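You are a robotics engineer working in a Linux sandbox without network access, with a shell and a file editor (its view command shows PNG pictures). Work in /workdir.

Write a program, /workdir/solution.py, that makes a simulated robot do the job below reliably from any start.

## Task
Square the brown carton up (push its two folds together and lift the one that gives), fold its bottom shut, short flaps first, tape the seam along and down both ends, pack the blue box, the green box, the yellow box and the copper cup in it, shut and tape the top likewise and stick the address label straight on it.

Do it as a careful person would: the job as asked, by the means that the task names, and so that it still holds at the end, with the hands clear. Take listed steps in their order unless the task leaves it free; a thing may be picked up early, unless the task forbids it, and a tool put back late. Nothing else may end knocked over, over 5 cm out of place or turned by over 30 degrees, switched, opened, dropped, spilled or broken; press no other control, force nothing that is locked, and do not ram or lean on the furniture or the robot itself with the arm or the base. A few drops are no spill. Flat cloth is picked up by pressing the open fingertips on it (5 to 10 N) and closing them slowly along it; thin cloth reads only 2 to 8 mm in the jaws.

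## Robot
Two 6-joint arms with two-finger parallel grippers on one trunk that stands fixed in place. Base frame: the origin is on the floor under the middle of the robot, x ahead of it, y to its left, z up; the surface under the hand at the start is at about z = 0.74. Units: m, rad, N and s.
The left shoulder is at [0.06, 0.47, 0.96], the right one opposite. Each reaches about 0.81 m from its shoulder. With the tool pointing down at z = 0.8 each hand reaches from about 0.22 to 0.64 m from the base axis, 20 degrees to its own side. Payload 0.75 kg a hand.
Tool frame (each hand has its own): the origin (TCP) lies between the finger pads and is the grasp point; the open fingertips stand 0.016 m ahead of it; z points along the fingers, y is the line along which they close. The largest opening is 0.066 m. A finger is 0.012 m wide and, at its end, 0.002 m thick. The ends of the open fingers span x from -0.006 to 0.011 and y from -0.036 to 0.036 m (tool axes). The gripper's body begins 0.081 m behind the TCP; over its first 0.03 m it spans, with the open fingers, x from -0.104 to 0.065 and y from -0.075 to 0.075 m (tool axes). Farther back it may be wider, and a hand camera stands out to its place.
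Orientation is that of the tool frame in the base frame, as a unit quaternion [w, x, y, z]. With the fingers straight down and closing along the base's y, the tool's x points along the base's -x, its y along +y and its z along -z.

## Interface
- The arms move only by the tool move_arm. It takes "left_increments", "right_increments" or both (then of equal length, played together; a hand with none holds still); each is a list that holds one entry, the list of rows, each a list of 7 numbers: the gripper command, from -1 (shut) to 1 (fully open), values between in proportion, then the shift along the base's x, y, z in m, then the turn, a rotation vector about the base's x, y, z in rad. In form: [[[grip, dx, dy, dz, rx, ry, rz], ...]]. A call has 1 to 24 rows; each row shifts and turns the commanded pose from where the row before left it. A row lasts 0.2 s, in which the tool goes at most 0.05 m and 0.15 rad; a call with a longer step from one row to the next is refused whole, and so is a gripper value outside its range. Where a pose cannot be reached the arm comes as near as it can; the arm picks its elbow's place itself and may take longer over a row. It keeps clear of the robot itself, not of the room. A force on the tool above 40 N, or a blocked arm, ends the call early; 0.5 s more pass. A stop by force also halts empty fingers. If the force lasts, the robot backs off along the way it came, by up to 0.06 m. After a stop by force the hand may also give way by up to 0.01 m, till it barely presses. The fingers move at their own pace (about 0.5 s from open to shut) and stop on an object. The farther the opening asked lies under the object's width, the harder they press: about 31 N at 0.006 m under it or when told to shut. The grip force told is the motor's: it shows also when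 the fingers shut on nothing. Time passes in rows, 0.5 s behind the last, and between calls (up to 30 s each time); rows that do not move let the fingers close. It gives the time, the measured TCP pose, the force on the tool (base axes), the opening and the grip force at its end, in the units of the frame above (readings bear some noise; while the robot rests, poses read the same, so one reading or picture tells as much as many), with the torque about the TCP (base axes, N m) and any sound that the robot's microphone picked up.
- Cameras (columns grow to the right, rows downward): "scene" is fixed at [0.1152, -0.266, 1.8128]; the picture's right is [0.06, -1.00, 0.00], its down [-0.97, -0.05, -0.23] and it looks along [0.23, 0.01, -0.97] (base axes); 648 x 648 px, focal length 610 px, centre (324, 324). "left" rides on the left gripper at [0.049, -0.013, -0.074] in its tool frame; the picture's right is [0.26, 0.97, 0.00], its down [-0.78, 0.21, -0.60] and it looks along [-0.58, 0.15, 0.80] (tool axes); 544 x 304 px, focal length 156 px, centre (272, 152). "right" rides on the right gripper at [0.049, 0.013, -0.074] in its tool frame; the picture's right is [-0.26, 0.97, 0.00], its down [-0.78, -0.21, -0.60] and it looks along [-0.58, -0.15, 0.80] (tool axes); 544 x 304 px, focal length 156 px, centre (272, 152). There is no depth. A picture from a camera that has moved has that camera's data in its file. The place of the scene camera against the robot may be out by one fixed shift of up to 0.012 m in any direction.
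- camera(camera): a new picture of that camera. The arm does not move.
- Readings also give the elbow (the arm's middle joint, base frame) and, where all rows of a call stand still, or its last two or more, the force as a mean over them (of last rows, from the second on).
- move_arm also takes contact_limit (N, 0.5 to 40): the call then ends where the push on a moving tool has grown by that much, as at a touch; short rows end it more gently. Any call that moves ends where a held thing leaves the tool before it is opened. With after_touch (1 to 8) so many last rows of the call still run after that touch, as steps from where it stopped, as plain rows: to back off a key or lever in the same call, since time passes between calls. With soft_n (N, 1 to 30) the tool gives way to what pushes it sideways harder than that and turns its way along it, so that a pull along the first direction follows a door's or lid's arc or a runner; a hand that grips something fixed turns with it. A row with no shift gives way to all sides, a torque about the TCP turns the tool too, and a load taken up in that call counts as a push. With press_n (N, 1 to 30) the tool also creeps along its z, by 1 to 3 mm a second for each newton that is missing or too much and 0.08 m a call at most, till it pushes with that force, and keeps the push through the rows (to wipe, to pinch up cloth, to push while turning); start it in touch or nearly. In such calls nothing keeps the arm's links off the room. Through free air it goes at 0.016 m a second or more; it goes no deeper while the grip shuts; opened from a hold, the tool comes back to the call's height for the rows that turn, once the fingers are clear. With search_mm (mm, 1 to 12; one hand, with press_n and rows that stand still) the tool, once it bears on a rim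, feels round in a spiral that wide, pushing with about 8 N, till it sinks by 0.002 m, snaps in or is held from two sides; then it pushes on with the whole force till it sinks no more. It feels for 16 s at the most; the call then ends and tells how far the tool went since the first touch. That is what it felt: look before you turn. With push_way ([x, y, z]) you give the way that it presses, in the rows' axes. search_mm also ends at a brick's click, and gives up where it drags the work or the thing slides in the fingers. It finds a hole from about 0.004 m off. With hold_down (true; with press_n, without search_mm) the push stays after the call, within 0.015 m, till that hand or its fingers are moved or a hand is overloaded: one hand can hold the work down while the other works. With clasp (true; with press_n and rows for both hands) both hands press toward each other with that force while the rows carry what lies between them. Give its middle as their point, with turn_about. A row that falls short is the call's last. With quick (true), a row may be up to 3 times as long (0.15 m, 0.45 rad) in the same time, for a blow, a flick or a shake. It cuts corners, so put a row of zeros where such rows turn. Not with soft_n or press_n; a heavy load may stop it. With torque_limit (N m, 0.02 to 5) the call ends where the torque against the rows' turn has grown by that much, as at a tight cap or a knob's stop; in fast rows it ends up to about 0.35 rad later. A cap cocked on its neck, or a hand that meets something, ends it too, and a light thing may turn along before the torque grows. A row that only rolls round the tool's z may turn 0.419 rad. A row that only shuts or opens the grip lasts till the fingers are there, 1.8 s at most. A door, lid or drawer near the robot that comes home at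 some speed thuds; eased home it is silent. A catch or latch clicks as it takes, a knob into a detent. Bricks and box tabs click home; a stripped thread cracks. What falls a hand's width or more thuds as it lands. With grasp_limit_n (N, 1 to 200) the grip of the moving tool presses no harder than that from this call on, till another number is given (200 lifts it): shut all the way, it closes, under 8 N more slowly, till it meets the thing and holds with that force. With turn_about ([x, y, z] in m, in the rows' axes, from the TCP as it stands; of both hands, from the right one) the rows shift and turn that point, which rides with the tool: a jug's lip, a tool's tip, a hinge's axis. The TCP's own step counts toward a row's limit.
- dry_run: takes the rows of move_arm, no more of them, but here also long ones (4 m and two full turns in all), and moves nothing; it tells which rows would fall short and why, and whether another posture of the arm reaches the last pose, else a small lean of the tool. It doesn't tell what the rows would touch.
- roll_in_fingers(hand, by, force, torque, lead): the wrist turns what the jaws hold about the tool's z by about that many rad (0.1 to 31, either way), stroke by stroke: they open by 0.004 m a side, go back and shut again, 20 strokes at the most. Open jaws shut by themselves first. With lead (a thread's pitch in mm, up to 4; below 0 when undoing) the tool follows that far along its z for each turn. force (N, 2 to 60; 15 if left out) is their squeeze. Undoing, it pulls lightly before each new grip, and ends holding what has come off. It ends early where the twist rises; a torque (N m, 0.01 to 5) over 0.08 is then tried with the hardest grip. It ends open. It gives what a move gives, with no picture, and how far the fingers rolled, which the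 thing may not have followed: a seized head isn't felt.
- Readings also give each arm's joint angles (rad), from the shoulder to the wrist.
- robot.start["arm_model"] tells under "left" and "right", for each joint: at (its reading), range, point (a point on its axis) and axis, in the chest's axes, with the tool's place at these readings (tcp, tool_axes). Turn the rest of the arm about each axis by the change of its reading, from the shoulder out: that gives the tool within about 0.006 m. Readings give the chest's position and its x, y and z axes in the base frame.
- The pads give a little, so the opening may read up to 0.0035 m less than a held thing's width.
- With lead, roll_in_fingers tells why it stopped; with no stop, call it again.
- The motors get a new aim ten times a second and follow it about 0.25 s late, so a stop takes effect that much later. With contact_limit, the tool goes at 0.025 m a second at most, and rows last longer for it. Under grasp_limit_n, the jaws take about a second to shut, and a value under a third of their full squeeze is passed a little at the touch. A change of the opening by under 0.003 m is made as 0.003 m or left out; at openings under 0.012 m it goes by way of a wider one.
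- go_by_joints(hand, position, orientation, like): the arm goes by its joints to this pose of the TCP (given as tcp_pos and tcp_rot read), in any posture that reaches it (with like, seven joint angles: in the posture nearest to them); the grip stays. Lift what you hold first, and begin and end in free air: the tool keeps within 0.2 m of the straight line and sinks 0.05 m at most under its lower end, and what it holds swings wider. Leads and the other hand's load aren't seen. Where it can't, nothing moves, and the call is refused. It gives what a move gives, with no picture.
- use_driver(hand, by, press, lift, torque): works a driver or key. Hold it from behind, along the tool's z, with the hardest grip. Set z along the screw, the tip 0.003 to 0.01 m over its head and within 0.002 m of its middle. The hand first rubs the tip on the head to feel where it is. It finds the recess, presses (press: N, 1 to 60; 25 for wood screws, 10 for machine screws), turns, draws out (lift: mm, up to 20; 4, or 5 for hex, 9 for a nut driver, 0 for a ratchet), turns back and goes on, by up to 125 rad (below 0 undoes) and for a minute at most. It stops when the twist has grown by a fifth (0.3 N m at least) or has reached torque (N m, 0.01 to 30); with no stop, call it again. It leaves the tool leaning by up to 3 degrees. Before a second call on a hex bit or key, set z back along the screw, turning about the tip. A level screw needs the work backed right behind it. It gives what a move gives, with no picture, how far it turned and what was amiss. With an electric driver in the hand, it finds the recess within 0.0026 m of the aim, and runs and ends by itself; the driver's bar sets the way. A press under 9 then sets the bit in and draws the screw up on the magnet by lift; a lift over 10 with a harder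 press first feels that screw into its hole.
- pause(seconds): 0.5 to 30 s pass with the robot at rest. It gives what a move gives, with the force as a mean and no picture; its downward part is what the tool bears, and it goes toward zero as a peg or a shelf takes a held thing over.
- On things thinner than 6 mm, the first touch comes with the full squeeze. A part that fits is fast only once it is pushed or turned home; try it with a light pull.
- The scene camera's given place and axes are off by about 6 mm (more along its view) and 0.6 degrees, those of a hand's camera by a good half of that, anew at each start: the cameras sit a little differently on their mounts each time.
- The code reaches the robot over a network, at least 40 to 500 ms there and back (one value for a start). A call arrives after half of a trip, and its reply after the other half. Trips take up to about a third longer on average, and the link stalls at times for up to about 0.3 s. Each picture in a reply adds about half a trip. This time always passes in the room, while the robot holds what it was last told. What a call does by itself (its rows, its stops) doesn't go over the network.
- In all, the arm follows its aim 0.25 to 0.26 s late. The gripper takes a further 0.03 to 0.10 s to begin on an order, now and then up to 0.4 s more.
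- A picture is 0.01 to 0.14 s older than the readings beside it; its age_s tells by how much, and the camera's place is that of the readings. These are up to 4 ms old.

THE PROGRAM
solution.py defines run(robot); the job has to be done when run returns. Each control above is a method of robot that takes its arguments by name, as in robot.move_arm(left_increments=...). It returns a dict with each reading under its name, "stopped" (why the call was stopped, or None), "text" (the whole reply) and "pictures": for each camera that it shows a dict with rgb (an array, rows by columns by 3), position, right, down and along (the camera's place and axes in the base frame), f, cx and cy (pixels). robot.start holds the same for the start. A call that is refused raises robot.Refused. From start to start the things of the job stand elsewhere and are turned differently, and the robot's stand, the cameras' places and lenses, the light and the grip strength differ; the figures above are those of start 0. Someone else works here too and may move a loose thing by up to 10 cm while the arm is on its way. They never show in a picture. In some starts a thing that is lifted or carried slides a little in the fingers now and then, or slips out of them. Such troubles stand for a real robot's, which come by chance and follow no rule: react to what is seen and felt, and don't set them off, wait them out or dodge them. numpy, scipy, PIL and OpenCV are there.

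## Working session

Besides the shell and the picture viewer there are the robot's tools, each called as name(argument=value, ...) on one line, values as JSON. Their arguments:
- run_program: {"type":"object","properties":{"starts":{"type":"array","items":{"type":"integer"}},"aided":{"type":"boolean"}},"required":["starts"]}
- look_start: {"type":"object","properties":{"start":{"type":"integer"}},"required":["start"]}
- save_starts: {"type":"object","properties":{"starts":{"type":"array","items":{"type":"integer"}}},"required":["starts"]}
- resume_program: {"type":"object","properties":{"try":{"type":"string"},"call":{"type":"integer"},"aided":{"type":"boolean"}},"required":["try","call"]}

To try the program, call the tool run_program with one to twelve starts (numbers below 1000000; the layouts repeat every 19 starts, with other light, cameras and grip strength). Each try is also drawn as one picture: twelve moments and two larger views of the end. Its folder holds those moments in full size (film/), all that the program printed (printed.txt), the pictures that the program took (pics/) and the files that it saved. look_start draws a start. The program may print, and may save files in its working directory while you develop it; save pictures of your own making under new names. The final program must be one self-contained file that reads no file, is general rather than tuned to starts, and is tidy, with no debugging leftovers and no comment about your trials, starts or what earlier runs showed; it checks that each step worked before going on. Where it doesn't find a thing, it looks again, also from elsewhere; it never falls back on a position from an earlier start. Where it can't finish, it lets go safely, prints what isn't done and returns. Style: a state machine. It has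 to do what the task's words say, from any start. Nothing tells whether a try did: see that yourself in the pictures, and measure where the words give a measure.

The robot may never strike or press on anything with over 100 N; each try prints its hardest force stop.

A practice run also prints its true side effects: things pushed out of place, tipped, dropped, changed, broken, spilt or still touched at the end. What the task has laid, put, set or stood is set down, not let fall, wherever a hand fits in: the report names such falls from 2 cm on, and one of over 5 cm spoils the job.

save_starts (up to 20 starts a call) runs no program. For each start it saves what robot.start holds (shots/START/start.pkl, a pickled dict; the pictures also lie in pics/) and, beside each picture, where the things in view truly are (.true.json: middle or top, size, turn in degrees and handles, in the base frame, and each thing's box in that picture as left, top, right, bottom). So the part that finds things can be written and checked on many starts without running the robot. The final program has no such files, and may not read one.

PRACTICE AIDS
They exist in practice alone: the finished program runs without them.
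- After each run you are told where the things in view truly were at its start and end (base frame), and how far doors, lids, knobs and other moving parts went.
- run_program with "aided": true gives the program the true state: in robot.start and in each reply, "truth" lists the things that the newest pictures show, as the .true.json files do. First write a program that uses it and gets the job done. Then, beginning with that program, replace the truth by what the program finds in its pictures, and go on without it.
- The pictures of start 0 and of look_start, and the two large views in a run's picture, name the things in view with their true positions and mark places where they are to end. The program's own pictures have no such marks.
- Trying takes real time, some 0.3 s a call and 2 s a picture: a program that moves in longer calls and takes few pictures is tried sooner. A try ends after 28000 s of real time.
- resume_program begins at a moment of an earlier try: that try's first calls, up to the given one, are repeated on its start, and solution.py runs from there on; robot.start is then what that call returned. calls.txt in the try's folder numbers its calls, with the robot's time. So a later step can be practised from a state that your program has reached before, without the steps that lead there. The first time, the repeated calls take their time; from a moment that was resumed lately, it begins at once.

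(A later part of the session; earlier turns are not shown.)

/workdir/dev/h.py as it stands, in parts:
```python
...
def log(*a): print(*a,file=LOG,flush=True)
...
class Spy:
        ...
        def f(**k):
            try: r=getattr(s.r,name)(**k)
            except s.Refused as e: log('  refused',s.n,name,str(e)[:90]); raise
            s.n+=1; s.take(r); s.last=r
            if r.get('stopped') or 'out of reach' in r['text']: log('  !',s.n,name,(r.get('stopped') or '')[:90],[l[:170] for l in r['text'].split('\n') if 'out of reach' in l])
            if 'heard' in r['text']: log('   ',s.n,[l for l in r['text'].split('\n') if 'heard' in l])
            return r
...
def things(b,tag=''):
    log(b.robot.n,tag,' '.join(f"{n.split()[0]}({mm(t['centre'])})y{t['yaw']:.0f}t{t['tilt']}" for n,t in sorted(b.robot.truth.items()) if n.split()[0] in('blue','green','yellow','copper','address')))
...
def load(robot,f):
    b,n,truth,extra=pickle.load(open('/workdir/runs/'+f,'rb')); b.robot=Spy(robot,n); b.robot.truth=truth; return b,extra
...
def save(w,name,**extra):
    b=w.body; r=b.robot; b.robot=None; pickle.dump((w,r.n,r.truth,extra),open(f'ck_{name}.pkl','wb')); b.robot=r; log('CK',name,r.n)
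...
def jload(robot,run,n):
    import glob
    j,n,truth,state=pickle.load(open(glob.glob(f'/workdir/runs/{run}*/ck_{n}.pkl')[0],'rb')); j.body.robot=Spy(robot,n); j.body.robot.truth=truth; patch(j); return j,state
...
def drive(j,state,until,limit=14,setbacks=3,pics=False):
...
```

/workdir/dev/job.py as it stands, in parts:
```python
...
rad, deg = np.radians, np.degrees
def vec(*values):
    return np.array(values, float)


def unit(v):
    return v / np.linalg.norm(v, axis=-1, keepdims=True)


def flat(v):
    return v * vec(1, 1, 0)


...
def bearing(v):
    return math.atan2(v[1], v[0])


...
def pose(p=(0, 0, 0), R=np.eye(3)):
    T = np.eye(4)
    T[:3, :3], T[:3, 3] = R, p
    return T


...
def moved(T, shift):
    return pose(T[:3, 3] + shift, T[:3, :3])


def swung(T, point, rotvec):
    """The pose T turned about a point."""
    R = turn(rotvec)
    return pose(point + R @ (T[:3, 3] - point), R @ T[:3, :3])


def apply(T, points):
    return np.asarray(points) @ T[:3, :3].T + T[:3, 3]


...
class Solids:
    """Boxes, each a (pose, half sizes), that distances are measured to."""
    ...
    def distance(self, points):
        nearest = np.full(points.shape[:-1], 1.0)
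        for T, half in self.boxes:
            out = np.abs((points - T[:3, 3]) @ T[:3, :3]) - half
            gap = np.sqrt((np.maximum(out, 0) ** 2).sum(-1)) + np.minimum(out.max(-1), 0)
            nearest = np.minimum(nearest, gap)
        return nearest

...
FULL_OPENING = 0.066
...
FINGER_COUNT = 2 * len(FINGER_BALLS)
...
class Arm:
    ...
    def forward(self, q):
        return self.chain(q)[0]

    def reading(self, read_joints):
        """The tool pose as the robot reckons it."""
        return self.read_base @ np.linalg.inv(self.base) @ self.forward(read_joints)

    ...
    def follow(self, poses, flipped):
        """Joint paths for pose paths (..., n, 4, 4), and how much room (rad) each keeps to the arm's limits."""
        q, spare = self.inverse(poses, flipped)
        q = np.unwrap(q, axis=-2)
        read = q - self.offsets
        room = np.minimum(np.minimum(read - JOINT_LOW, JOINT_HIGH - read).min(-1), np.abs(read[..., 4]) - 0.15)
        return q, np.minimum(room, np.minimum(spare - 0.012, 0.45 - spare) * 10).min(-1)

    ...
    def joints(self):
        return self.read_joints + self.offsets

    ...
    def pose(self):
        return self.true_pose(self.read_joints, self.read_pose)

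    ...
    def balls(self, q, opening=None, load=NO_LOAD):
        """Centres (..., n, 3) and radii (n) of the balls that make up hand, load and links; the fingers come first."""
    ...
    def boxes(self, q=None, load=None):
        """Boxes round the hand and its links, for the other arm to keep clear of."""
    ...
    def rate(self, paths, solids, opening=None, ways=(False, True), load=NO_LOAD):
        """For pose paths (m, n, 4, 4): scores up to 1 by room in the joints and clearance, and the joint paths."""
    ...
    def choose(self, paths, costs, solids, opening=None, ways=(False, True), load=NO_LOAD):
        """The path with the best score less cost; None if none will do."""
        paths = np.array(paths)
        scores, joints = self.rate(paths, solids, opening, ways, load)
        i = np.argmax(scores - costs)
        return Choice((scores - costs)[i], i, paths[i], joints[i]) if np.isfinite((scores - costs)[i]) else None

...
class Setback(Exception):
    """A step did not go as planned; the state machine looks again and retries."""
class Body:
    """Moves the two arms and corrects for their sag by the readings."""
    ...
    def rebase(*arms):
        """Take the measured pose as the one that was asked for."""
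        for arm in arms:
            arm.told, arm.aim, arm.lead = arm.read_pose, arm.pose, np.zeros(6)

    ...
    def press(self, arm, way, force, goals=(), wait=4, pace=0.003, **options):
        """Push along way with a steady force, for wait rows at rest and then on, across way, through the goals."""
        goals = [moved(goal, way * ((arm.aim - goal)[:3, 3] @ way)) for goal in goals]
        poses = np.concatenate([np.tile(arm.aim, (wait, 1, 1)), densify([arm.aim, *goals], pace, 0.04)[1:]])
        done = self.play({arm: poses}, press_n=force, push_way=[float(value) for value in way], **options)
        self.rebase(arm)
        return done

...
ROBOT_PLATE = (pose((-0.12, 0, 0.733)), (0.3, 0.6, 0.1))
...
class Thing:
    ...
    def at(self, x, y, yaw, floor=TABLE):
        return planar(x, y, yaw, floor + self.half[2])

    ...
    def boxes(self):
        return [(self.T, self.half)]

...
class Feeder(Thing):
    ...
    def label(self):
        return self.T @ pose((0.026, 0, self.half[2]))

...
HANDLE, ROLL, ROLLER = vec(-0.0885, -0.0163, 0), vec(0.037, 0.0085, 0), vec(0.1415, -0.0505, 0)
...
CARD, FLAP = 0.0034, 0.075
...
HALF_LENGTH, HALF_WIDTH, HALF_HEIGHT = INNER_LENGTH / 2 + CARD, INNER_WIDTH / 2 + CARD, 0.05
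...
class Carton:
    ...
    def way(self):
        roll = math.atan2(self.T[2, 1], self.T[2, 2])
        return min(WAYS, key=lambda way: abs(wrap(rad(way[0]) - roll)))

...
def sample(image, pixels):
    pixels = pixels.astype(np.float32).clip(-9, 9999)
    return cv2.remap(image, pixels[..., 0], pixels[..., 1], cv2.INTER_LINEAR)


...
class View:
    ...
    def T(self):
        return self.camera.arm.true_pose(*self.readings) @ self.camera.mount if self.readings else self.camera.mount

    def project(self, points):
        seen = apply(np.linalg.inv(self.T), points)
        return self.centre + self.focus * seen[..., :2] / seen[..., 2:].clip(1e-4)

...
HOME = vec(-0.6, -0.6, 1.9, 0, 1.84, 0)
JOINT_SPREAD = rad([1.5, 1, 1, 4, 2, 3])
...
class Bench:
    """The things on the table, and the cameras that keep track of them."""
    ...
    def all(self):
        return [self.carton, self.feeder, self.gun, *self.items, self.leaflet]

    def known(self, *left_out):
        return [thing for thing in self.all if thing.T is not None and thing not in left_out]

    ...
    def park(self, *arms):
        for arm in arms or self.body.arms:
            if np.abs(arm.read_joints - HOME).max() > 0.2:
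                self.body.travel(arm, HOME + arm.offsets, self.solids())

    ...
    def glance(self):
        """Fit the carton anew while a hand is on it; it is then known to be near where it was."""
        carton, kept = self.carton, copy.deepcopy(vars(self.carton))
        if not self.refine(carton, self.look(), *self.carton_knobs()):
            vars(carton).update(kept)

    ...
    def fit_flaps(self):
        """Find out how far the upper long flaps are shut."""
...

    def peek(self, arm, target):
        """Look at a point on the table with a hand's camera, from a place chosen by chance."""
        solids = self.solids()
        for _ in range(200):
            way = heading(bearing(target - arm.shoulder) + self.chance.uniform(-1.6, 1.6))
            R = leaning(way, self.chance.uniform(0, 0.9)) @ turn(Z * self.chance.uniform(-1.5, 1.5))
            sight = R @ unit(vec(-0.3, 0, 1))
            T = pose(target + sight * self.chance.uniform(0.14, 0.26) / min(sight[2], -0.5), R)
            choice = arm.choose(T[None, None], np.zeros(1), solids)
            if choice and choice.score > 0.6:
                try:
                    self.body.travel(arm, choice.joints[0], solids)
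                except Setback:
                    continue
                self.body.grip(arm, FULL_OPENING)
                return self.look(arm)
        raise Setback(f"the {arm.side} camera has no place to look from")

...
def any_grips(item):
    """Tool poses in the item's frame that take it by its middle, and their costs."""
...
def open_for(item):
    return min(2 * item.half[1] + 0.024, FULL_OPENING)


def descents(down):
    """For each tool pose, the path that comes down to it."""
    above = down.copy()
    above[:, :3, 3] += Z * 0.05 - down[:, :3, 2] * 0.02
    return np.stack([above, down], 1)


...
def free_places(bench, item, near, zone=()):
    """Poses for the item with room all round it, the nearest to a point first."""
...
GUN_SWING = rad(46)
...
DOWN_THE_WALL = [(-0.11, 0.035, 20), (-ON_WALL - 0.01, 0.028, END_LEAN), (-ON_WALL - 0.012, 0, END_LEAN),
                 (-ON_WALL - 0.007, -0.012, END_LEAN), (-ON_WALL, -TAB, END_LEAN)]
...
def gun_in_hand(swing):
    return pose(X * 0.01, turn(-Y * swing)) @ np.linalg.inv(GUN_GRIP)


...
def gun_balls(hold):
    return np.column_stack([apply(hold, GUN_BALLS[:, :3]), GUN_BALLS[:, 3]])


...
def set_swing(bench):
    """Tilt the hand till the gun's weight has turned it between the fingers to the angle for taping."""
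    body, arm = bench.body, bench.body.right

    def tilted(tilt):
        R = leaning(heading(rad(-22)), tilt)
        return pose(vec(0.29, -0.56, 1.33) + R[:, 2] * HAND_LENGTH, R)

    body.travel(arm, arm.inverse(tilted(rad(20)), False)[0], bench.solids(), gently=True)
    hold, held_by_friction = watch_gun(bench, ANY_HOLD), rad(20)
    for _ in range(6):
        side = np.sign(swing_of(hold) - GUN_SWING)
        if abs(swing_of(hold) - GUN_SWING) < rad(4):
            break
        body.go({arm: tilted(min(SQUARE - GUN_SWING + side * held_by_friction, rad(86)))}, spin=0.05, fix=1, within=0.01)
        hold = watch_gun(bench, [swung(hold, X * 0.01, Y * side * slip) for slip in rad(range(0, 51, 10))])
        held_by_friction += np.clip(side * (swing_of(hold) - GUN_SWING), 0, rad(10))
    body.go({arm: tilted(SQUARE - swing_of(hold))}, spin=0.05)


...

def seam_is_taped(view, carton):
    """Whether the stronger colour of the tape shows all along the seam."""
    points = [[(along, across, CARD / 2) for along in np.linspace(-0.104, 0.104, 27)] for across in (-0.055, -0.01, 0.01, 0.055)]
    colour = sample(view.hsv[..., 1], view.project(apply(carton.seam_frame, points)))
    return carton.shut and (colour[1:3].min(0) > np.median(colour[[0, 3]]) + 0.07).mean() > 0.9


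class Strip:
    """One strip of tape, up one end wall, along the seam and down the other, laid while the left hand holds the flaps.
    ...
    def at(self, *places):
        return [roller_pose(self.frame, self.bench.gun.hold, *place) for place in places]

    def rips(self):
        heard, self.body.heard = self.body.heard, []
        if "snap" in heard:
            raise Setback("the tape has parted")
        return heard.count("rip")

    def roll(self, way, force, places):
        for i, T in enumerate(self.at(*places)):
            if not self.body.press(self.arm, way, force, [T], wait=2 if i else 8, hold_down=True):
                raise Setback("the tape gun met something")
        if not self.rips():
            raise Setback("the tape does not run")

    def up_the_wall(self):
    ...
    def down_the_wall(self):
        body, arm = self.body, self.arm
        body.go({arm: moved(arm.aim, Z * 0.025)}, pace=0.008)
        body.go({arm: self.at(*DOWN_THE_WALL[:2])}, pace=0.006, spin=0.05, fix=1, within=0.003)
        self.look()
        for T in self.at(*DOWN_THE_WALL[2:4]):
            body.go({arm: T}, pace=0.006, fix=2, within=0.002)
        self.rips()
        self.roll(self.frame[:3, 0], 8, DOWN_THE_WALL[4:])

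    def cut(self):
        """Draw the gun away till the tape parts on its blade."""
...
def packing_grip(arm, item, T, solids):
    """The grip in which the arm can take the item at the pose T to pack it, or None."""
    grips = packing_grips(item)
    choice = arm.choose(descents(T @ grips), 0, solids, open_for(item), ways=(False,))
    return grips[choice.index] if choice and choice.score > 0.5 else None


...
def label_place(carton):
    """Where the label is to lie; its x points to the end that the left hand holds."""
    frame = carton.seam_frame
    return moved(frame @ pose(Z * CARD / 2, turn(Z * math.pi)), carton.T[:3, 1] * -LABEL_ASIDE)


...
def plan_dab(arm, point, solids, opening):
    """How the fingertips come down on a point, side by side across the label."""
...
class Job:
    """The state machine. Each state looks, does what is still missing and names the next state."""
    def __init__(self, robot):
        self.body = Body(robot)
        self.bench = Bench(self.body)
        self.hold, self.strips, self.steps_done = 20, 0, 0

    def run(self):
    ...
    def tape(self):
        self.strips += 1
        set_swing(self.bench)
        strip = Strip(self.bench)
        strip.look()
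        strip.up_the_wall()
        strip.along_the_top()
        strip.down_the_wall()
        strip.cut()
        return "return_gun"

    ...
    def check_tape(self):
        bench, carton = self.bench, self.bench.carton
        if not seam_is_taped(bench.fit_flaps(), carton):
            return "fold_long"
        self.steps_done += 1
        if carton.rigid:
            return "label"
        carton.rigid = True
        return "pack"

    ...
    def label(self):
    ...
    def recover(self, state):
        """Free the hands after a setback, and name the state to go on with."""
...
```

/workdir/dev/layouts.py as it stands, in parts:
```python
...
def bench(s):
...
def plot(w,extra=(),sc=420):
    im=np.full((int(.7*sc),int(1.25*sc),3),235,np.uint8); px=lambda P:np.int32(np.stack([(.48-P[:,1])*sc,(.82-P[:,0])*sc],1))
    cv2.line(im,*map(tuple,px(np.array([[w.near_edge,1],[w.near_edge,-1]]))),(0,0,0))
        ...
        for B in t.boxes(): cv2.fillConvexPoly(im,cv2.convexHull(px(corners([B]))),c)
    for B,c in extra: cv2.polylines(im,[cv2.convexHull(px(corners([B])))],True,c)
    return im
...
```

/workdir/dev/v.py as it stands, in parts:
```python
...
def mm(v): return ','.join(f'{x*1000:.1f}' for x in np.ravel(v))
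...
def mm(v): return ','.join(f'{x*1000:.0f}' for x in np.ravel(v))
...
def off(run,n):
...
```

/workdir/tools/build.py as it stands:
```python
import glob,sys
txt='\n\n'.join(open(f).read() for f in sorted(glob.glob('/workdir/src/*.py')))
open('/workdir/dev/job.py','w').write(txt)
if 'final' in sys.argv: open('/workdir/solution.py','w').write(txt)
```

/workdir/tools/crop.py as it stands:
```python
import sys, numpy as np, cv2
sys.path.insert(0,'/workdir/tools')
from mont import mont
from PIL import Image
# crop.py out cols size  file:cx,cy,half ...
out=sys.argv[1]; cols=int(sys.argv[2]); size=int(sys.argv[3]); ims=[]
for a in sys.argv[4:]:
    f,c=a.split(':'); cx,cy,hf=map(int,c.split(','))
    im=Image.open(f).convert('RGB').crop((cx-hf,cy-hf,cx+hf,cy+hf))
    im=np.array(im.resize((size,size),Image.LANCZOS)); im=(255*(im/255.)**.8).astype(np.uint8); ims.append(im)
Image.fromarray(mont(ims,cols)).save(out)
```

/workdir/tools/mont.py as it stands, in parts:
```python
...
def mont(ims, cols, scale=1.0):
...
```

```bash
cd /workdir/runs/105*; ls pics | tail -8; cat > /tmp/a.py <<'E'
from v import *
for n in(1207,1223,1285):
    j=off('105',n); c=j.bench.carton; print(n,mm(c.T[:3,3]),deg(bearing(c.T[:3,0])))
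r=j.body.right; P=np.linalg.inv(c.seam_frame); G=P@r.pose@j.bench.gun.hold; print(mm(apply(G,ROLLER)),G[:3,:3],mm(apply(P,j.body.left.tip)))
E
/workdir/tools/py /tmp/a.py; python3 /workdir/tools/crop.py /workdir/view/a.png 2 520 $(ls pics/*scene.png|tail -2|head -1):285,290,140 p_sb1284.png:285,290,140
```

```text
1354_right.json
1354_right.png
1361_scene.json
1361_scene.png
1362_right.json
1362_right.png
1368_scene.json
1368_scene.png
1207 383,-217,792 -42.9432669474884
1223 383,-217,792 -42.9432669474884
1285 373,-233,792 -34.272949218967824
-111,3,-44 [[ 0.94  0.33  0.01]
 [ 0.01 -0.01 -1.  ]
 [-0.33  0.94 -0.01]] -52,61,5
```

View /workdir/view/a.png

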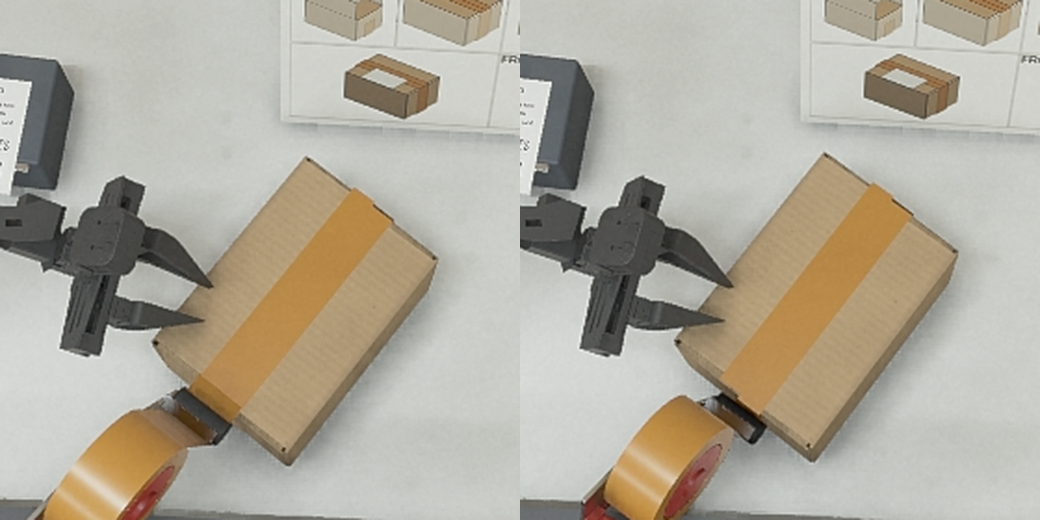

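```bash
cd /workdir; tools/py - <<'E'
import sys; sys.path.insert(0,'/workdir/tools'); from sub import *
sub('50','''    def peek(self, arm, target):
        """Look at a point on the table with a hand's camera, from a place chosen by chance."""
        solids = self.solids()
        for _ in range(200):
''','''    def peek(self, arm, target, facing=Z):
        """Look at a point of a surface that faces some way with a hand's camera, from a place chosen by chance."""
        solids = self.solids()
        for _ in range(1000):
''','''            choice = arm.choose(T[None, None], np.zeros(1), solids)
''','''            seen_from = unit((T @ self.cameras[arm].mount)[:3, 3] - target) if facing is not Z else Z
            choice = seen_from @ facing > 0.45 and arm.choose(T[None, None], np.zeros(1), solids, FULL_OPENING)
''')
sub('65','''def seam_is_taped(view, carton):
    """Whether the stronger colour of the tape shows all along the seam."""
    points = [[(along, across, CARD / 2) for along in np.linspace(-0.104, 0.104, 27)] for across in (-0.055, -0.01, 0.01, 0.055)]
    colour = sample(view.hsv[..., 1], view.project(apply(carton.seam_frame, points)))
    return carton.shut and (colour[1:3].min(0) > np.median(colour[[0, 3]]) + 0.07).mean() > 0.9
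''','''def tape_shows(view, carton, line):
    """For the points of a line in the seam's frame, whether the stronger colour of the tape is seen there."""
    points = line + np.array([-0.055, -0.008, 0.008, 0.055])[:, None, None] * Y
    colour = sample(view.hsv[..., 1], view.project(apply(carton.seam_frame, points)))
    return colour[1:3].mean(0) > np.median(colour[[0, 3]]) + 0.06


def seam_is_taped(view, carton):
    return carton.shut and tape_shows(view, carton, np.linspace((-0.104, 0, 0), (0.104, 0, 0), 27)).mean() > 0.9


def tab_length(bench, arm):
    """How far the tape reaches down the end wall that is on the side of this arm."""
    frame, end = bench.carton.seam_frame, X * arm.sign
    view = bench.peek(arm, apply(frame, end * HALF_LENGTH - Z * 0.03), frame[:3, :3] @ end)
    bench.park(arm)
    depths = np.arange(0.008, 0.06, 0.002)
    return depths[0] + 0.002 * np.count_nonzero(tape_shows(view, bench.carton, end * HALF_LENGTH - depths[:, None] * Z))
''','''    def roll(self, way, force, places):
        for i, T in enumerate(self.at(*places)):
            if not self.body.press(self.arm, way, force, [T], wait=2 if i else 8, hold_down=True):
                raise Setback("the tape gun met something")
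        if not self.rips():
            raise Setback("the tape does not run")
''','''    def roll(self, way, force, places, last=False):
        for i, T in enumerate(self.at(*places)):
            if not self.body.press(self.arm, way, force, [T], wait=2 if i else 8, hold_down=True):
                raise Setback("the tape gun met something")
        if not (self.body.heard[:1] == ["rip"] if last else self.rips()):
            raise Setback("the tape does not run")
''','8, DOWN_THE_WALL[4:])','8, DOWN_THE_WALL[4:], last=True)')
open('/workdir/dev/h.py','a').write('''
def tab_log():
    ts=J.tape_shows
    def shows(view,carton,line):
        r=ts(view,carton,line); k=len([f for f in __import__('os').listdir('.') if f.startswith('p_tab')]); log('   tape',k,view.camera.name,''.join('#' if x else '.' for x in r))
        if view.camera.arm:
            P=np.array([[(line[0][0],a,-d) for a in np.arange(-.08,.08,.001)] for d in np.arange(-.01,.11,.001)])
            im=(sample(view.rgb,view.project(apply(carton.seam_frame,P)))*330).clip(0,255).astype(np.uint8); im[10::10,:6]=255; Image.fromarray(im).save(f'p_tab{k}.png')
        return r
    J.tape_shows=shows
''')
E
python3 tools/build.py; cat > solution.py <<'E'
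import sys; sys.path.insert(0,'/workdir/dev'); from h import *
def run(robot):
    j,s=jload(robot,'105',1285); tab_log(); w=j.bench
    st=Strip(w); st.frame=w.carton.seam_frame; j.body.heard=['snap']; st.cut()
    drive(j,'return_gun',['label'],limit=14,setbacks=1,pics=True)
    for a in j.body.arms: log(a.side,tab_length(w,a))
    drive(j,'label',['done'],limit=5,setbacks=1,pics=True); things(j.body); log(mm(label_place(w.carton)[:3,3]),deg(bearing(label_place(w.carton)[:3,0])))
E
```

```text
(no output)
```

resume_program(try="105_start0", call=1285, aided=true)

```text
start 0: the program ran to its end; ended at 1912 s after 188 calls; force stops 0; side effects: none; picture: runs/106_start0/film.png
truly, at the start (base frame, m): brown carton middle [0.371, -0.263, 0.742], turned -81.0 degrees; blue box middle [0.393, 0.156, 0.756], turned 113.0 degrees; brown carton inside top [0.327, -0.271, 0.818], turned -81.0 degrees; green box middle [0.287, -0.033, 0.754], turned 15.0 degrees; yellow box middle [0.393, -0.022, 0.752], turned 109.0 degrees; copper cup middle [0.239, 0.062, 0.761], turned 165.0 degrees; address label middle [0.525, 0.078, 0.815], turned -94.0 degrees; brown carton back wall middle [0.395, -0.411, 0.751], turned to 178.0 degrees (shut 90.0, open 0.0); brown carton back bottom flap middle [0.308, -0.426, 0.751], turned to 0.0 degrees (shut 90.0, open 0.0); brown carton back top flap middle [0.483, -0.396, 0.751], turned to 0.0 degrees (shut 90.0, open 0.0); red tape gun middle [0.397, -0.602, 0.769], turned 6.0 degrees; brown carton front bottom flap middle [0.283, -0.278, 0.742], turned to 0.0 degrees (shut 90.0, open 0.0); label feeder middle [0.551, 0.076, 0.777], turned -94.0 degrees; brown carton front top flap middle [0.458,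 -0.249, 0.742], turned to 0.0 degrees (shut 90.0, open 0.0); brown carton left wall middle [0.365, -0.229, 0.748], turned to 2.0 degrees (shut 90.0, open 0.0); brown carton left bottom flap middle [0.281, -0.243, 0.748], turned to 0.0 degrees (shut 90.0, open 0.0)
truly, at the end (base frame, m): brown carton middle [0.407, -0.184, 0.792], turned -32.0 degrees; address label middle [0.378, -0.223, 0.845], turned -121.0 degrees; red tape gun middle [0.401, -0.601, 0.769], turned 5.0 degrees; brown carton back top flap middle [0.342, -0.279, 0.843], turned to 89.8 degrees (shut 90.0, open 0.0); brown carton back wall middle [0.322, -0.312, 0.792], turned to 88.2 degrees (shut 90.0, open 0.0)
truly, parts that move: brown carton back wall turns from 90 (shut) to 0 (open) degrees: 178 at the start, 88 to 178 on the way, 88.2 at the end; brown carton back bottom flap turns from 90 (shut) to 0 (open) degrees: 0 at the start, 0 to 90.1 on the way, 90 at the end; brown carton back top flap turns from 90 (shut) to 0 (open) degrees: 0 at the start, -0.5 to 90.3 on the way, 89.8 at the end; brown carton front bottom flap turns from 90 (shut) to 0 (open) degrees: 0 at the start, 0 to 90.1 on the way, 90 at the end; brown carton front top flap turns from 90 (shut) to 0 (open) degrees: 0 at the start, -1.2 to 90.3 on the way, 90.3 at the end; brown carton left wall turns from 90 (shut) to 0 (open) degrees: 2 at the start, 2 to 92 on the way, 91.8 at the end; brown carton left bottom flap turns from 90 (shut) to 0 (open) degrees: 0 at the start, 0 to 0 on the way, 0 at the end; brown carton left top flap turns from 90 (shut) to 0 (open) degrees: 86.8 at the start, 86.8 to 90.2 on the way, 90.1 at the end
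```

```bash
cd /workdir; cd $(ls -d runs/*|tail -1); pwd; cat log.txt | sed "s/\['heard[^:]*: */[/" | cut -c1-150; ls p_*
```

```text
/workdir/runs/106_start0
    1286 [rip']
    1287 [snap']
1289 return_gun
1308 check_tape
    1312 seen C(381,-233) y-32 r180 a93/92 s90,90,90,90 l90,90,90,90 [kb90 kt90 fb90 ft90 lt90 rb90 rt90] err cart(-1,2;-0)
   tape 0 scene ###########################
1312 END label cart(-1,2;-0) labe(-0,4;0) tape(-6,1;1) leaf(-0,1;0)
   tape 0 left ##########################
left 0.060000000000000005
   tape 1 right ##########################
right 0.060000000000000005
1334 label
    1335 seen C(381,-233) y-32 r180 a93/92 s90,90,90,90 l90,90,90,90 [kb90 kt90 fb90 ft90 lt90 rb90 rt90] err cart(-1,2;-0)
1382 press_label
    1391 seen C(379,-234) y-33 r180 a93/92 s90,90,90,90 l90,90,90,90 [kb90 kt90 fb90 ft90 lt90 rb90 rt90] err cart(-2,2;0)
1469 finish
    1473 seen C(365,-247) y-32 r180 a93/92 s90,90,90,90 l90,90,90,90 [kb90 kt90 fb90 ft90 lt90 rb90 rt90] err cart(-2,2;0)
1473 END done cart(-2,2;0) labe(-0,4;0) tape(-6,1;1) leaf(-0,1;0)
1473  address(378,-223,845)y-121t0 blue(413,-239,762)y46t6 copper(387,-190,766)y75t6 green(326,-177,761)y68t0 yellow(466,-253,759)y-138t0
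377,-222,845 148.4308934500532
p_1312.png
p_1335.png
p_1391.png
p_1473.png
p_tab0.png
p_tab1.png
```

```bash
cd /workdir/runs/106*; python3 /workdir/tools/crop.py /workdir/view/a.png 1 400 p_1473.png:590,590,200;  python3 /workdir/tools/mont.py /workdir/view/b.png 1 2 p_tab0.png p_tab1.png; python3 /workdir/tools/mont.py /workdir/view/c.png 2 1 /workdir/view/a.png /workdir/view/b.png
```

```text
(no output)
```

View /workdir/view/c.png

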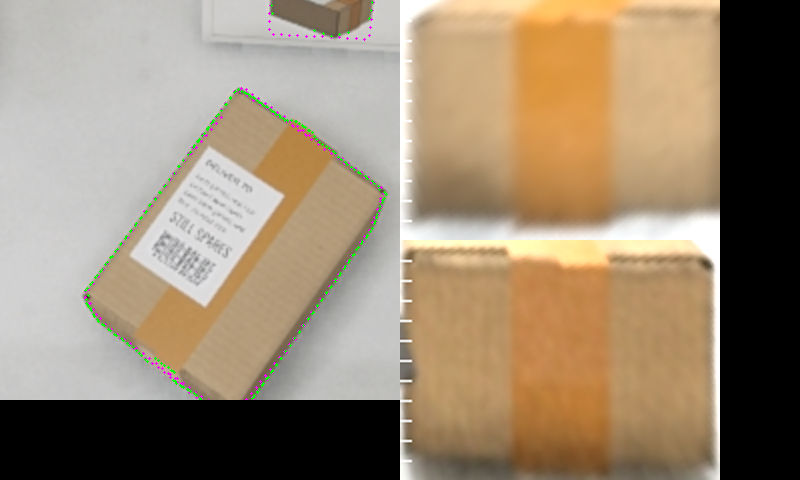

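```bash
cd /workdir; tools/py - <<'E'
import sys; sys.path.insert(0,'/workdir/tools'); from sub import *
sub('80','''    body, arm = bench.body, bench.body.right
    for i, (opening, along) in enumerate(itertools.product((0.016, 0.054), np.linspace(-0.047, 0.047, 6))):
        choice = plan_dab(arm, bench.label.T @ pose(X * along), bench.solids(bench.carton), opening)
''','''    body, arm, carton = bench.body, bench.body.right, bench.carton
    on_carton = np.linalg.inv(carton.T) @ bench.label.T
    for i, (opening, along) in enumerate(itertools.product((0.016, 0.054), np.linspace(-0.047, 0.047, 6))):
        if i % 3 == 2:
            bench.glance()
        choice = plan_dab(arm, carton.T @ on_carton @ pose(X * along), bench.solids(carton), opening)
''')
sub('90','''        if not seam_is_taped(bench.fit_flaps(), carton):
''','''        if not seam_is_taped(bench.fit_flaps(), carton) or min(tab_length(bench, arm) for arm in self.body.arms) < 0.03:
''')
E
python3 tools/build.py; tail -8 dev/layouts.py; cat > dev/virtual.py <<'E'
"""kinematic run: tools/py dev/virtual.py [-v] seed layouts..."""
from v import *
import job as J, traceback, os
W=None; notes={}; state=''
def note(k,v,text): 
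    if v<notes.get((state,k),(0,))[0]: notes[state,k]=(v,text)
def at(arm,q): arm.read_joints=q; arm.read_pose=arm.told=arm.aim=arm.forward(q); arm.lead=np.zeros(6)
def check(body,qs):
    B={a:a.balls(qs.get(a,a.joints[None]),None,a.load) for a in body.arms}; (A,ra),(C,rc)=B.values()
    note('arms',(np.linalg.norm(A[:,:,None]-C[:,None],axis=3)-ra[:,None]-rc).min()-.004,'')
    for a in qs:
        c,r=a.balls(qs[a]); c,r=c[:,FINGER_COUNT:],r[FINGER_COUNT:]
        for t in W.known(W.carton,a.held and a.held[0]): note(a.side+'/'+t.name,(Solids(t.boxes()).distance(c)-r).min(),'')
        note(a.side+'/plate',(Solids([ROBOT_PLATE]).distance(c)-r).min(),'')
def play(s,tracks,**k):
    qs={}
    for a,P in tracks.items():
        q,room=a.follow(np.concatenate([[a.pose],P]),a.flipped); qs[a]=q[1:]; note(a.side+'/limit',room+.1,'')
        if room<-.12: s.rebase(*tracks); return False
    check(s,qs)
    for a in qs: at(a,qs[a][-1]); a.width=.003
    s.n+=1; return True
def gbj(s,a,q): check(s,{a:np.linspace(a.joints,q,8)}); at(a,q); s.n+=1; return True
def drift(mm_,dg):
    c=W.carton; c.T=moved(swung(c.T,c.T[:3,3],Z*rad(rng.normal(*dg))),flat(rng.normal(0,mm_/1000,3))) if SEED else c.T
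def after(name,fn,owner=J):
    f=getattr(owner,name); setattr(owner,name,lambda *a,**k:(f(*a,**k),fn(*a))[0])
Body.play=play; Body.go_by_joints=gbj; Body.call=lambda s,*a,**k:setattr(s,'heard',['rip'])
Bench.refresh=Bench.fit_flaps=lambda s:s.park(); Bench.look=Bench.glance=Bench.confirm=lambda *a:None; Bench.locate=Bench.refine=lambda *a:True
J.check_hold=lambda *a:None; J.holds_gun=lambda a:W.gun.T is None or state=='fetch_gun'; Strip.rips=lambda s:setattr(s.body,'heard',['rip','snap']) or 1
J.seam_is_taped=lambda *a:True; J.tape_shows=lambda *a:np.ones(26); J.watch_label=lambda b,g:g; J.is_packed=lambda *a:True
def wg(b,g=()): b.gun.hold=gun_in_hand(GUN_SWING); b.body.right.load=gun_balls(b.gun.hold); return b.gun.hold
J.watch_gun=wg
after('raise_walls',lambda *a:(setattr(W.carton,'angle',rad(92)),drift(8,(0,3))))
for n,d in dict(slide=(3,(0,2)),pinch_and_lead=(3,(0,2)),clasp_and_lead=(8,(0,3)),fold_short_flaps=(3,(0,1))).items(): after(n,lambda *a,d=d:drift(*d))
after('up_the_wall',lambda s:drift(8,(6,3)),Strip)
acts=[]
for n,k in dict(slide='s',raise_walls='W',pinch_and_lead='p',clasp_and_lead='C',fold_short_flaps='S',fold_long_flaps='L',lay_gun='T',lay_label='A').items(): after(n,lambda *a,k=k:acts.append(k))
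after('take',lambda b,a,i,*r:acts.append(f'({a.side[0]}{i.name[0]})'))
def go(s,seed,verbose=False):
    global W,state,rng,SEED; SEED=seed; rng=np.random.default_rng(seed*100+s); notes.clear(); acts.clear()
    W=pickle.load(open('/workdir/dev/layouts.pkl','rb'))[s]; j=Job.__new__(Job); j.body,j.bench=W.body,W; j.begin(); W.body.n=0
    for a in W.body.arms: a.offsets=rng.normal(0,1,6)*JOINT_SPREAD*.7*(seed>0); at(a,HOME); a.read_base=a.base; a.read_pose=a.reading(HOME); W.body.rebase(a)
    state='square'; t=time.time(); sb=[]
    for k in range(70):
        if state=='done' or len(sb)>1: break
        c=W.carton; pickle.dump(j,open(f'/tmp/vj_{s}_{k}.pkl','wb'))
        if verbose: print(k,state,mm(c.T[:2,3]),'%.0f'%deg(bearing(c.T[:3,0])),c.way[0],''.join(acts[-3:]),'%.0fs'%(time.time()-t),flush=True)
        try: state=getattr(j,state)()
        except Setback as e: sb.append(f'{k} {state}: {e} @{traceback.extract_tb(e.__traceback__)[-1].name}'); state=j.recover(state); break
        except Exception as e: sb.append(f'{k} {state}: {traceback.format_exc()[-300:]}'); break
    print(s,state=='done' and 'OK' or 'FAIL',''.join(acts),'%.0fs'%(time.time()-t),*sb,*[f'[{a}:{b} {v*1000:.0f}]' for (a,b),(v,_) in notes.items()],flush=True)
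def at(arm,q): arm.read_joints=q-arm.offsets; arm.read_pose=arm.told=arm.reading(arm.read_joints); arm.aim=arm.pose; arm.lead=np.zeros(6)
if __name__=='__main__':
    a=[x for x in sys.argv[1:] if x!='-v']
    for s in a[1:]: go(int(s),int(a[0]),'-v' in sys.argv)
E
tools/py - <<'E'
import sys; sys.path.insert(0,'/workdir/tools'); from sub import *
sub('90','''        self.hold, self.strips, self.steps_done = 20, 0, 0
''','''        self.begin()

    def begin(self):
        self.hold, self.strips, self.steps_done = 20, 0, 0
''')
E
python3 tools/build.py; cd dev; ../tools/py layouts.py >/dev/null; ls -la layouts.pkl; cd ..; tools/py dev/virtual.py -v 0 0
```

```text
    cv2.line(im,*map(tuple,px(np.array([[w.near_edge,1],[w.near_edge,-1]]))),(0,0,0))
    for t,c in [(t,{'g':(0,160,0),'y':(220,200,0),'b':(0,60,220),'co':(200,90,30),'ca':(170,130,80),'t':(220,0,0)}.get(t.name[0] if t.name[0]!='c' else t.name[:2],(70,70,70))) for t in w.known()]:
        for B in t.boxes(): cv2.fillConvexPoly(im,cv2.convexHull(px(corners([B]))),c)
    for B,c in extra: cv2.polylines(im,[cv2.convexHull(px(corners([B])))],True,c)
    return im
if __name__=='__main__':
    W=[bench(s) for s in range(19)]; pickle.dump(W,open('/workdir/dev/layouts.pkl','wb'))
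    Image.fromarray(mont([plot(w,sc=310) for w in W],4)).save('/workdir/view/a.png')
-rw-r--r-- 1 agent agent 1351869 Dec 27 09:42 layouts.pkl
0 square 371,-263 -80 90  0s
1 square 371,-263 -80 90 (ly) 1s
2 square 371,-263 -80 90 (ly)(lg) 1s
3 square 375,-180 -80 90 (ly)(lg)s 2s
4 square 374,-175 -80 90 (lg)sW 2s
5 fold_short 374,-175 -80 90 (lg)sW 2s
6 fold_short 360,-140 -70 0 sWp 7s
7 fold_long 360,-140 -70 0 WpS 8s
8 fold_long 360,-220 -42 0 pSp 19s
9 fetch_gun 360,-220 -42 0 SpL 19s
10 tape 360,-220 -42 0 SpL 19s
11 return_gun 360,-220 -42 0 SpL 19s
12 check_tape 360,-220 -42 0 pLT 19s
13 pack 360,-220 -42 0 pLT 19s
14 pack 360,-220 -42 0 LT(lb) 28s
15 pack 450,-230 -65 -90 T(lb)C 37s
16 pack 400,-220 -6 180 (lb)Cp 42s
17 pack 400,-220 -6 180 Cp(lg) 42s
18 pack 400,-220 -6 180 p(lg)(rg) 42s
19 pack 400,-220 -6 180 (lg)(rg)(ly) 42s
20 pack 400,-220 -6 180 (rg)(ly)(ry) 42s
21 pack 400,-220 -6 180 (ly)(ry)(lb) 42s
22 pack 400,-220 -6 180 (ry)(lb)(rb) 43s
23 pack 400,-220 -6 180 (lb)(rb)(rc) 43s
24 fold_short 400,-220 -6 180 (lb)(rb)(rc) 43s
25 fold_short 360,-160 -42 180 (rb)(rc)p 47s
26 fold_long 360,-160 -42 180 (rc)pS 48s
27 fold_long 380,-220 -46 180 pSp 58s
28 fetch_gun 380,-220 -46 180 SpL 58s
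29 tape 380,-220 -46 180 SpL 58s
30 return_gun 380,-220 -46 180 SpL 58s
31 check_tape 380,-220 -46 180 pLT 58s
32 label 380,-220 -46 180 pLT 58s
33 press_label 380,-220 -46 180 LTA 59s
34 finish 380,-220 -46 180 LTA 59s
0 OK (ly)(lg)sWpSpLT(lb)Cp(lg)(rg)(ly)(ry)(lb)(rb)(rc)pSpLTA 59s
```

```bash
cd /workdir; cat > tools/vall <<'E'
#!/bin/bash
# vall seed layouts...
seed=$1; shift; export OMP_NUM_THREADS=1 OPENBLAS_NUM_THREADS=1
printf '%s\n' "$@" | xargs -P2 -n1 timeout 500 /workdir/tools/py /workdir/dev/virtual.py $seed | sort -n
E
chmod +x tools/vall; time tools/vall 0 $(seq 1 18)
```

```text
Still running in the background as job /tmp/bash_jobs.1000/e2710995e437 (pid 10740).
```

View /workdir/view/a.png

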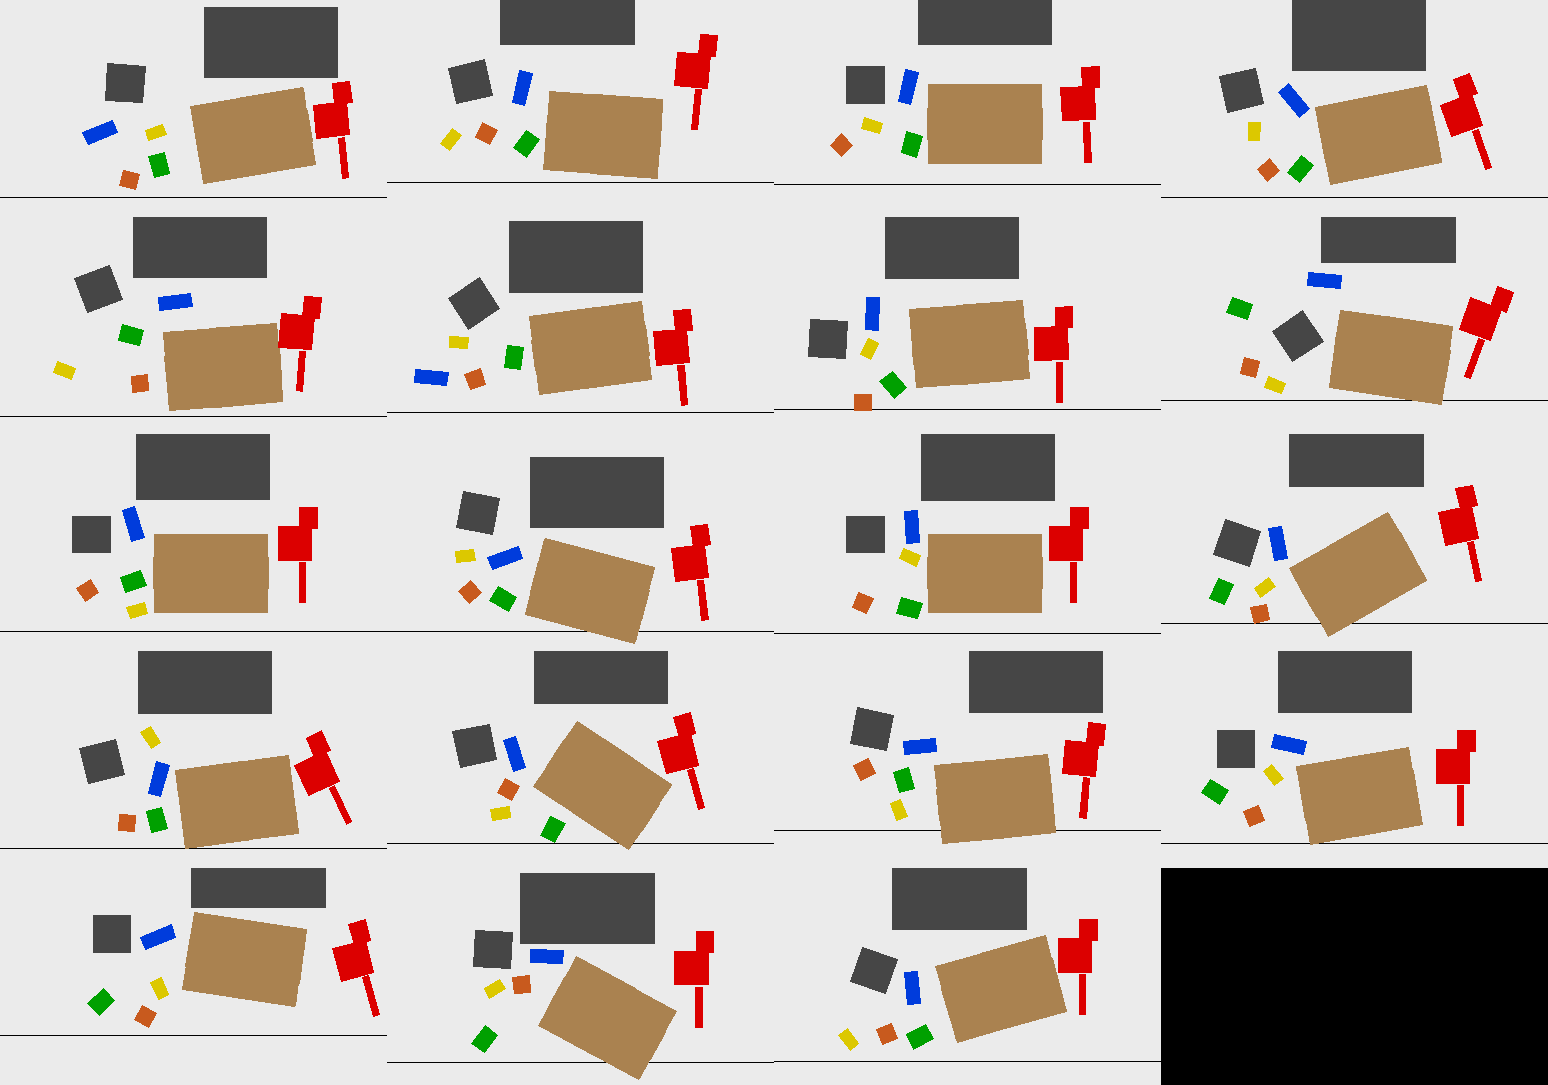

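```bash
cat /tmp/bash_jobs.1000/e2710995e437/stdout | cut -c1-260
```

```text
1 FAIL (lg)WpSpLT(ly)(lg)(lc)Cp(lg)(rg)(ly)(ry)(lb)(lb)(lb)(lb)(lb)(lb)(lb)(lb)(lb)(lb)(lb)(lb)(lb)(lb)(lb)(lb)(lb)(lb)(lb)(lb)(lb)(lb)(lb)(lb)(lb)(lb)(lb)(lb)(lb)(lb)(lb)(lb)(lb)(lb)(lb)(lb)(lb)(lb)(lb)(lb)(lb)(lb)(lb)(lb)(lb)(lb)(lb)(lb)(lb)(lb) 135s
2 OK (lb)(lg)sWpSpLT(lc)(lg)(ly)Cp(lg)(rg)(ly)(ry)(lb)(rb)(lc)(rc)pSpLTA 110s
3 OK (lb)(lg)sWpSpLT(ly)Cp(lg)(rg)(ly)(ry)(lb)(rb)(rc)pSpLTA 73s
4 FAIL (lg)(lc)sWpSpLTC 41s 14 pack: there is no way to move the blue box @transfer
5 OK (lg)sWpSpLT(ly)(lc)Cp(lg)(rg)(ly)(ry)(lb)(rb)(lc)(rc)pSpLTA 68s
6 OK (lb)sWpSpLTCp(lg)(rg)(ly)(ry)(lb)(rb)(lc)(rc)pSLTA 55s
7 FAIL  2s 0 square: there is no room to square the carton @squaring_place
8 OK (lg)(lb)(ly)WpSpLTCp(lg)(rg)(ly)(ry)(lb)(rb)(lc)(rc)pSpLTA 65s
9 FAIL (lg)(lb)sWpSpLT 19s 13 pack: there is no room to turn the carton over @lay_on_side
10 OK (lg)(ly)(lb)WpSpLTCp(lg)(rg)(ly)(ry)(lb)(rb)(lc)(rc)pSpLTA 63s
11 OK (ly)(lb)sWpSpLTCp(lg)(rg)(ly)(ry)(lb)(rb)(lc)(rc)pSpLTA 75s
12 OK (lc)(lg)(lb)sWpSpLTCp(lg)(rg)(ry)(ry)(lb)(rb)(lc)(rc)pSpLTA 74s
13 FAIL (ly)(lc)(lb)(lg)sWpSpLTCp(lg)(rg) 59s 19 pack: there is no way to move the yellow box @transfer
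14 OK (ly)(lg)WpSpLT(lg)(lc)(lb)Cp(lg)(rg)(ly)(ry)(lb)(rb)(lc)(rc)pSpLTA 115s
15 OK (ly)(lb)sWpSpLT(lc)Cp(lg)(rg)(ly)(ry)(lb)(rb)(lc)(rc)pSpLTA 73s
16 FAIL (lc) 5s 1 square: there is no way to move the blue box @transfer
17 FAIL  5s 0 square: there is no room to square the carton @squaring_place
18 OK (lb)(lg)sWpSpLT(lc)Cp(lg)(rg)(ly)(ry)(lb)(rb)(lc)(rc)pSpLTA 87s
```

```bash
cd /workdir; cat >> dev/v.py <<'E'
def vj(s,k): return pickle.load(open(f'/tmp/vj_{s}_{k}.pkl','rb'))
def desc(w): print(' '.join(f"{t.name[:4]}({mm(t.T[:2,3])};{deg(bearing(t.T[:3,0])):.0f})" for t in w.known()),'edge',mm([w.near_edge]))
E
cat > /tmp/a.py <<'E'
from v import *
from layouts import plot
ims=[]
for s,k in((1,22),(13,19)):
    j=vj(s,k); w=j.bench; desc(w); ims.append(plot(w)); item=w.items[0]; arm=j.body.right; solids=w.solids(item)
    P=list(free_places(w,item,vec(.34,-.03,0))); G=[T for T in P if all(packing_grip(arm,item,moved(T,Y*sh),solids) is not None for sh in(.012,-.005))]
    print(len(P),len(G),[(mm(T[:2,3]),round(deg(bearing(T[:3,0])))) for T in G[:12]])
    g,c=any_grips(item); print([[round(a.rate(descents(item.T@g),solids,open_for(item),(wy,))[0].max(),2) for wy in(0,1)] for a in j.body.arms])
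for s,k in((4,14),(16,1),(9,13),(7,0),(17,0)): w=vj(s,k).bench; desc(w); ims.append(plot(w))
Image.fromarray(mont(ims,3)).save('/workdir/view/a.png')
E
tools/py /tmp/a.py
```

```text
cart(440,-120;-14) labe(556,211;-167) tape(556,-510;-5) blue(340,38;180) copp(532,350;0) leaf(684,-102;0) edge 232
982 0 []
[[np.float64(1.0), np.float64(1.0)], [np.float64(0.85), np.float64(0.85)]]
cart(440,-200;-6) labe(514,197;-168) tape(456,-478;15) yell(340,278;-0) blue(364,350;0) copp(340,206;0) leaf(656,-210;0) edge 200
1268 228 [('340,-34', 120), ('340,-34', -60), ('340,-34', 150), ('340,-34', -30), ('340,-10', 0), ('340,-10', 180), ('340,-10', 150), ('340,-10', -30), ('316,-34', 0), ('316,-34', 180), ('316,-34', 120), ('316,-34', -60)]
[[np.float64(-inf), np.float64(-inf)], [np.float64(-inf), np.float64(-inf)]]
cart(450,-170;-65) labe(587,163;-159) tape(412,-482;-5) gree(388,230;60) yell(325,272;68) blue(546,-85;-82) copp(388,350;0) leaf(632,-166;0) edge 176
cart(536,-236;-99) labe(608,118;180) tape(488,-678;15) gree(387,153;134) yell(431,-36;-155) blue(597,-31;-68) copp(340,278;0) leaf(700,-354;0) edge 280
cart(360,-240;-46) labe(566,186;169) tape(369,-511;7) gree(340,302;-0) yell(427,227;97) blue(244,350;90) copp(311,212;-137) leaf(526,-198;0) edge 184
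cart(378,-188;-98) labe(435,39;-146) tape(452,-546;-20) gree(524,226;71) yell(277,112;-110) blue(615,-47;-94) copp(335,193;165) leaf(680,-254;0) edge 228
cart(371,-166;-119) labe(557,139;177) tape(460,-510;0) gree(267,164;-38) yell(430,132;121) blue(534,-36;88) copp(444,46;-86) leaf(582,-167;0) edge 192
```

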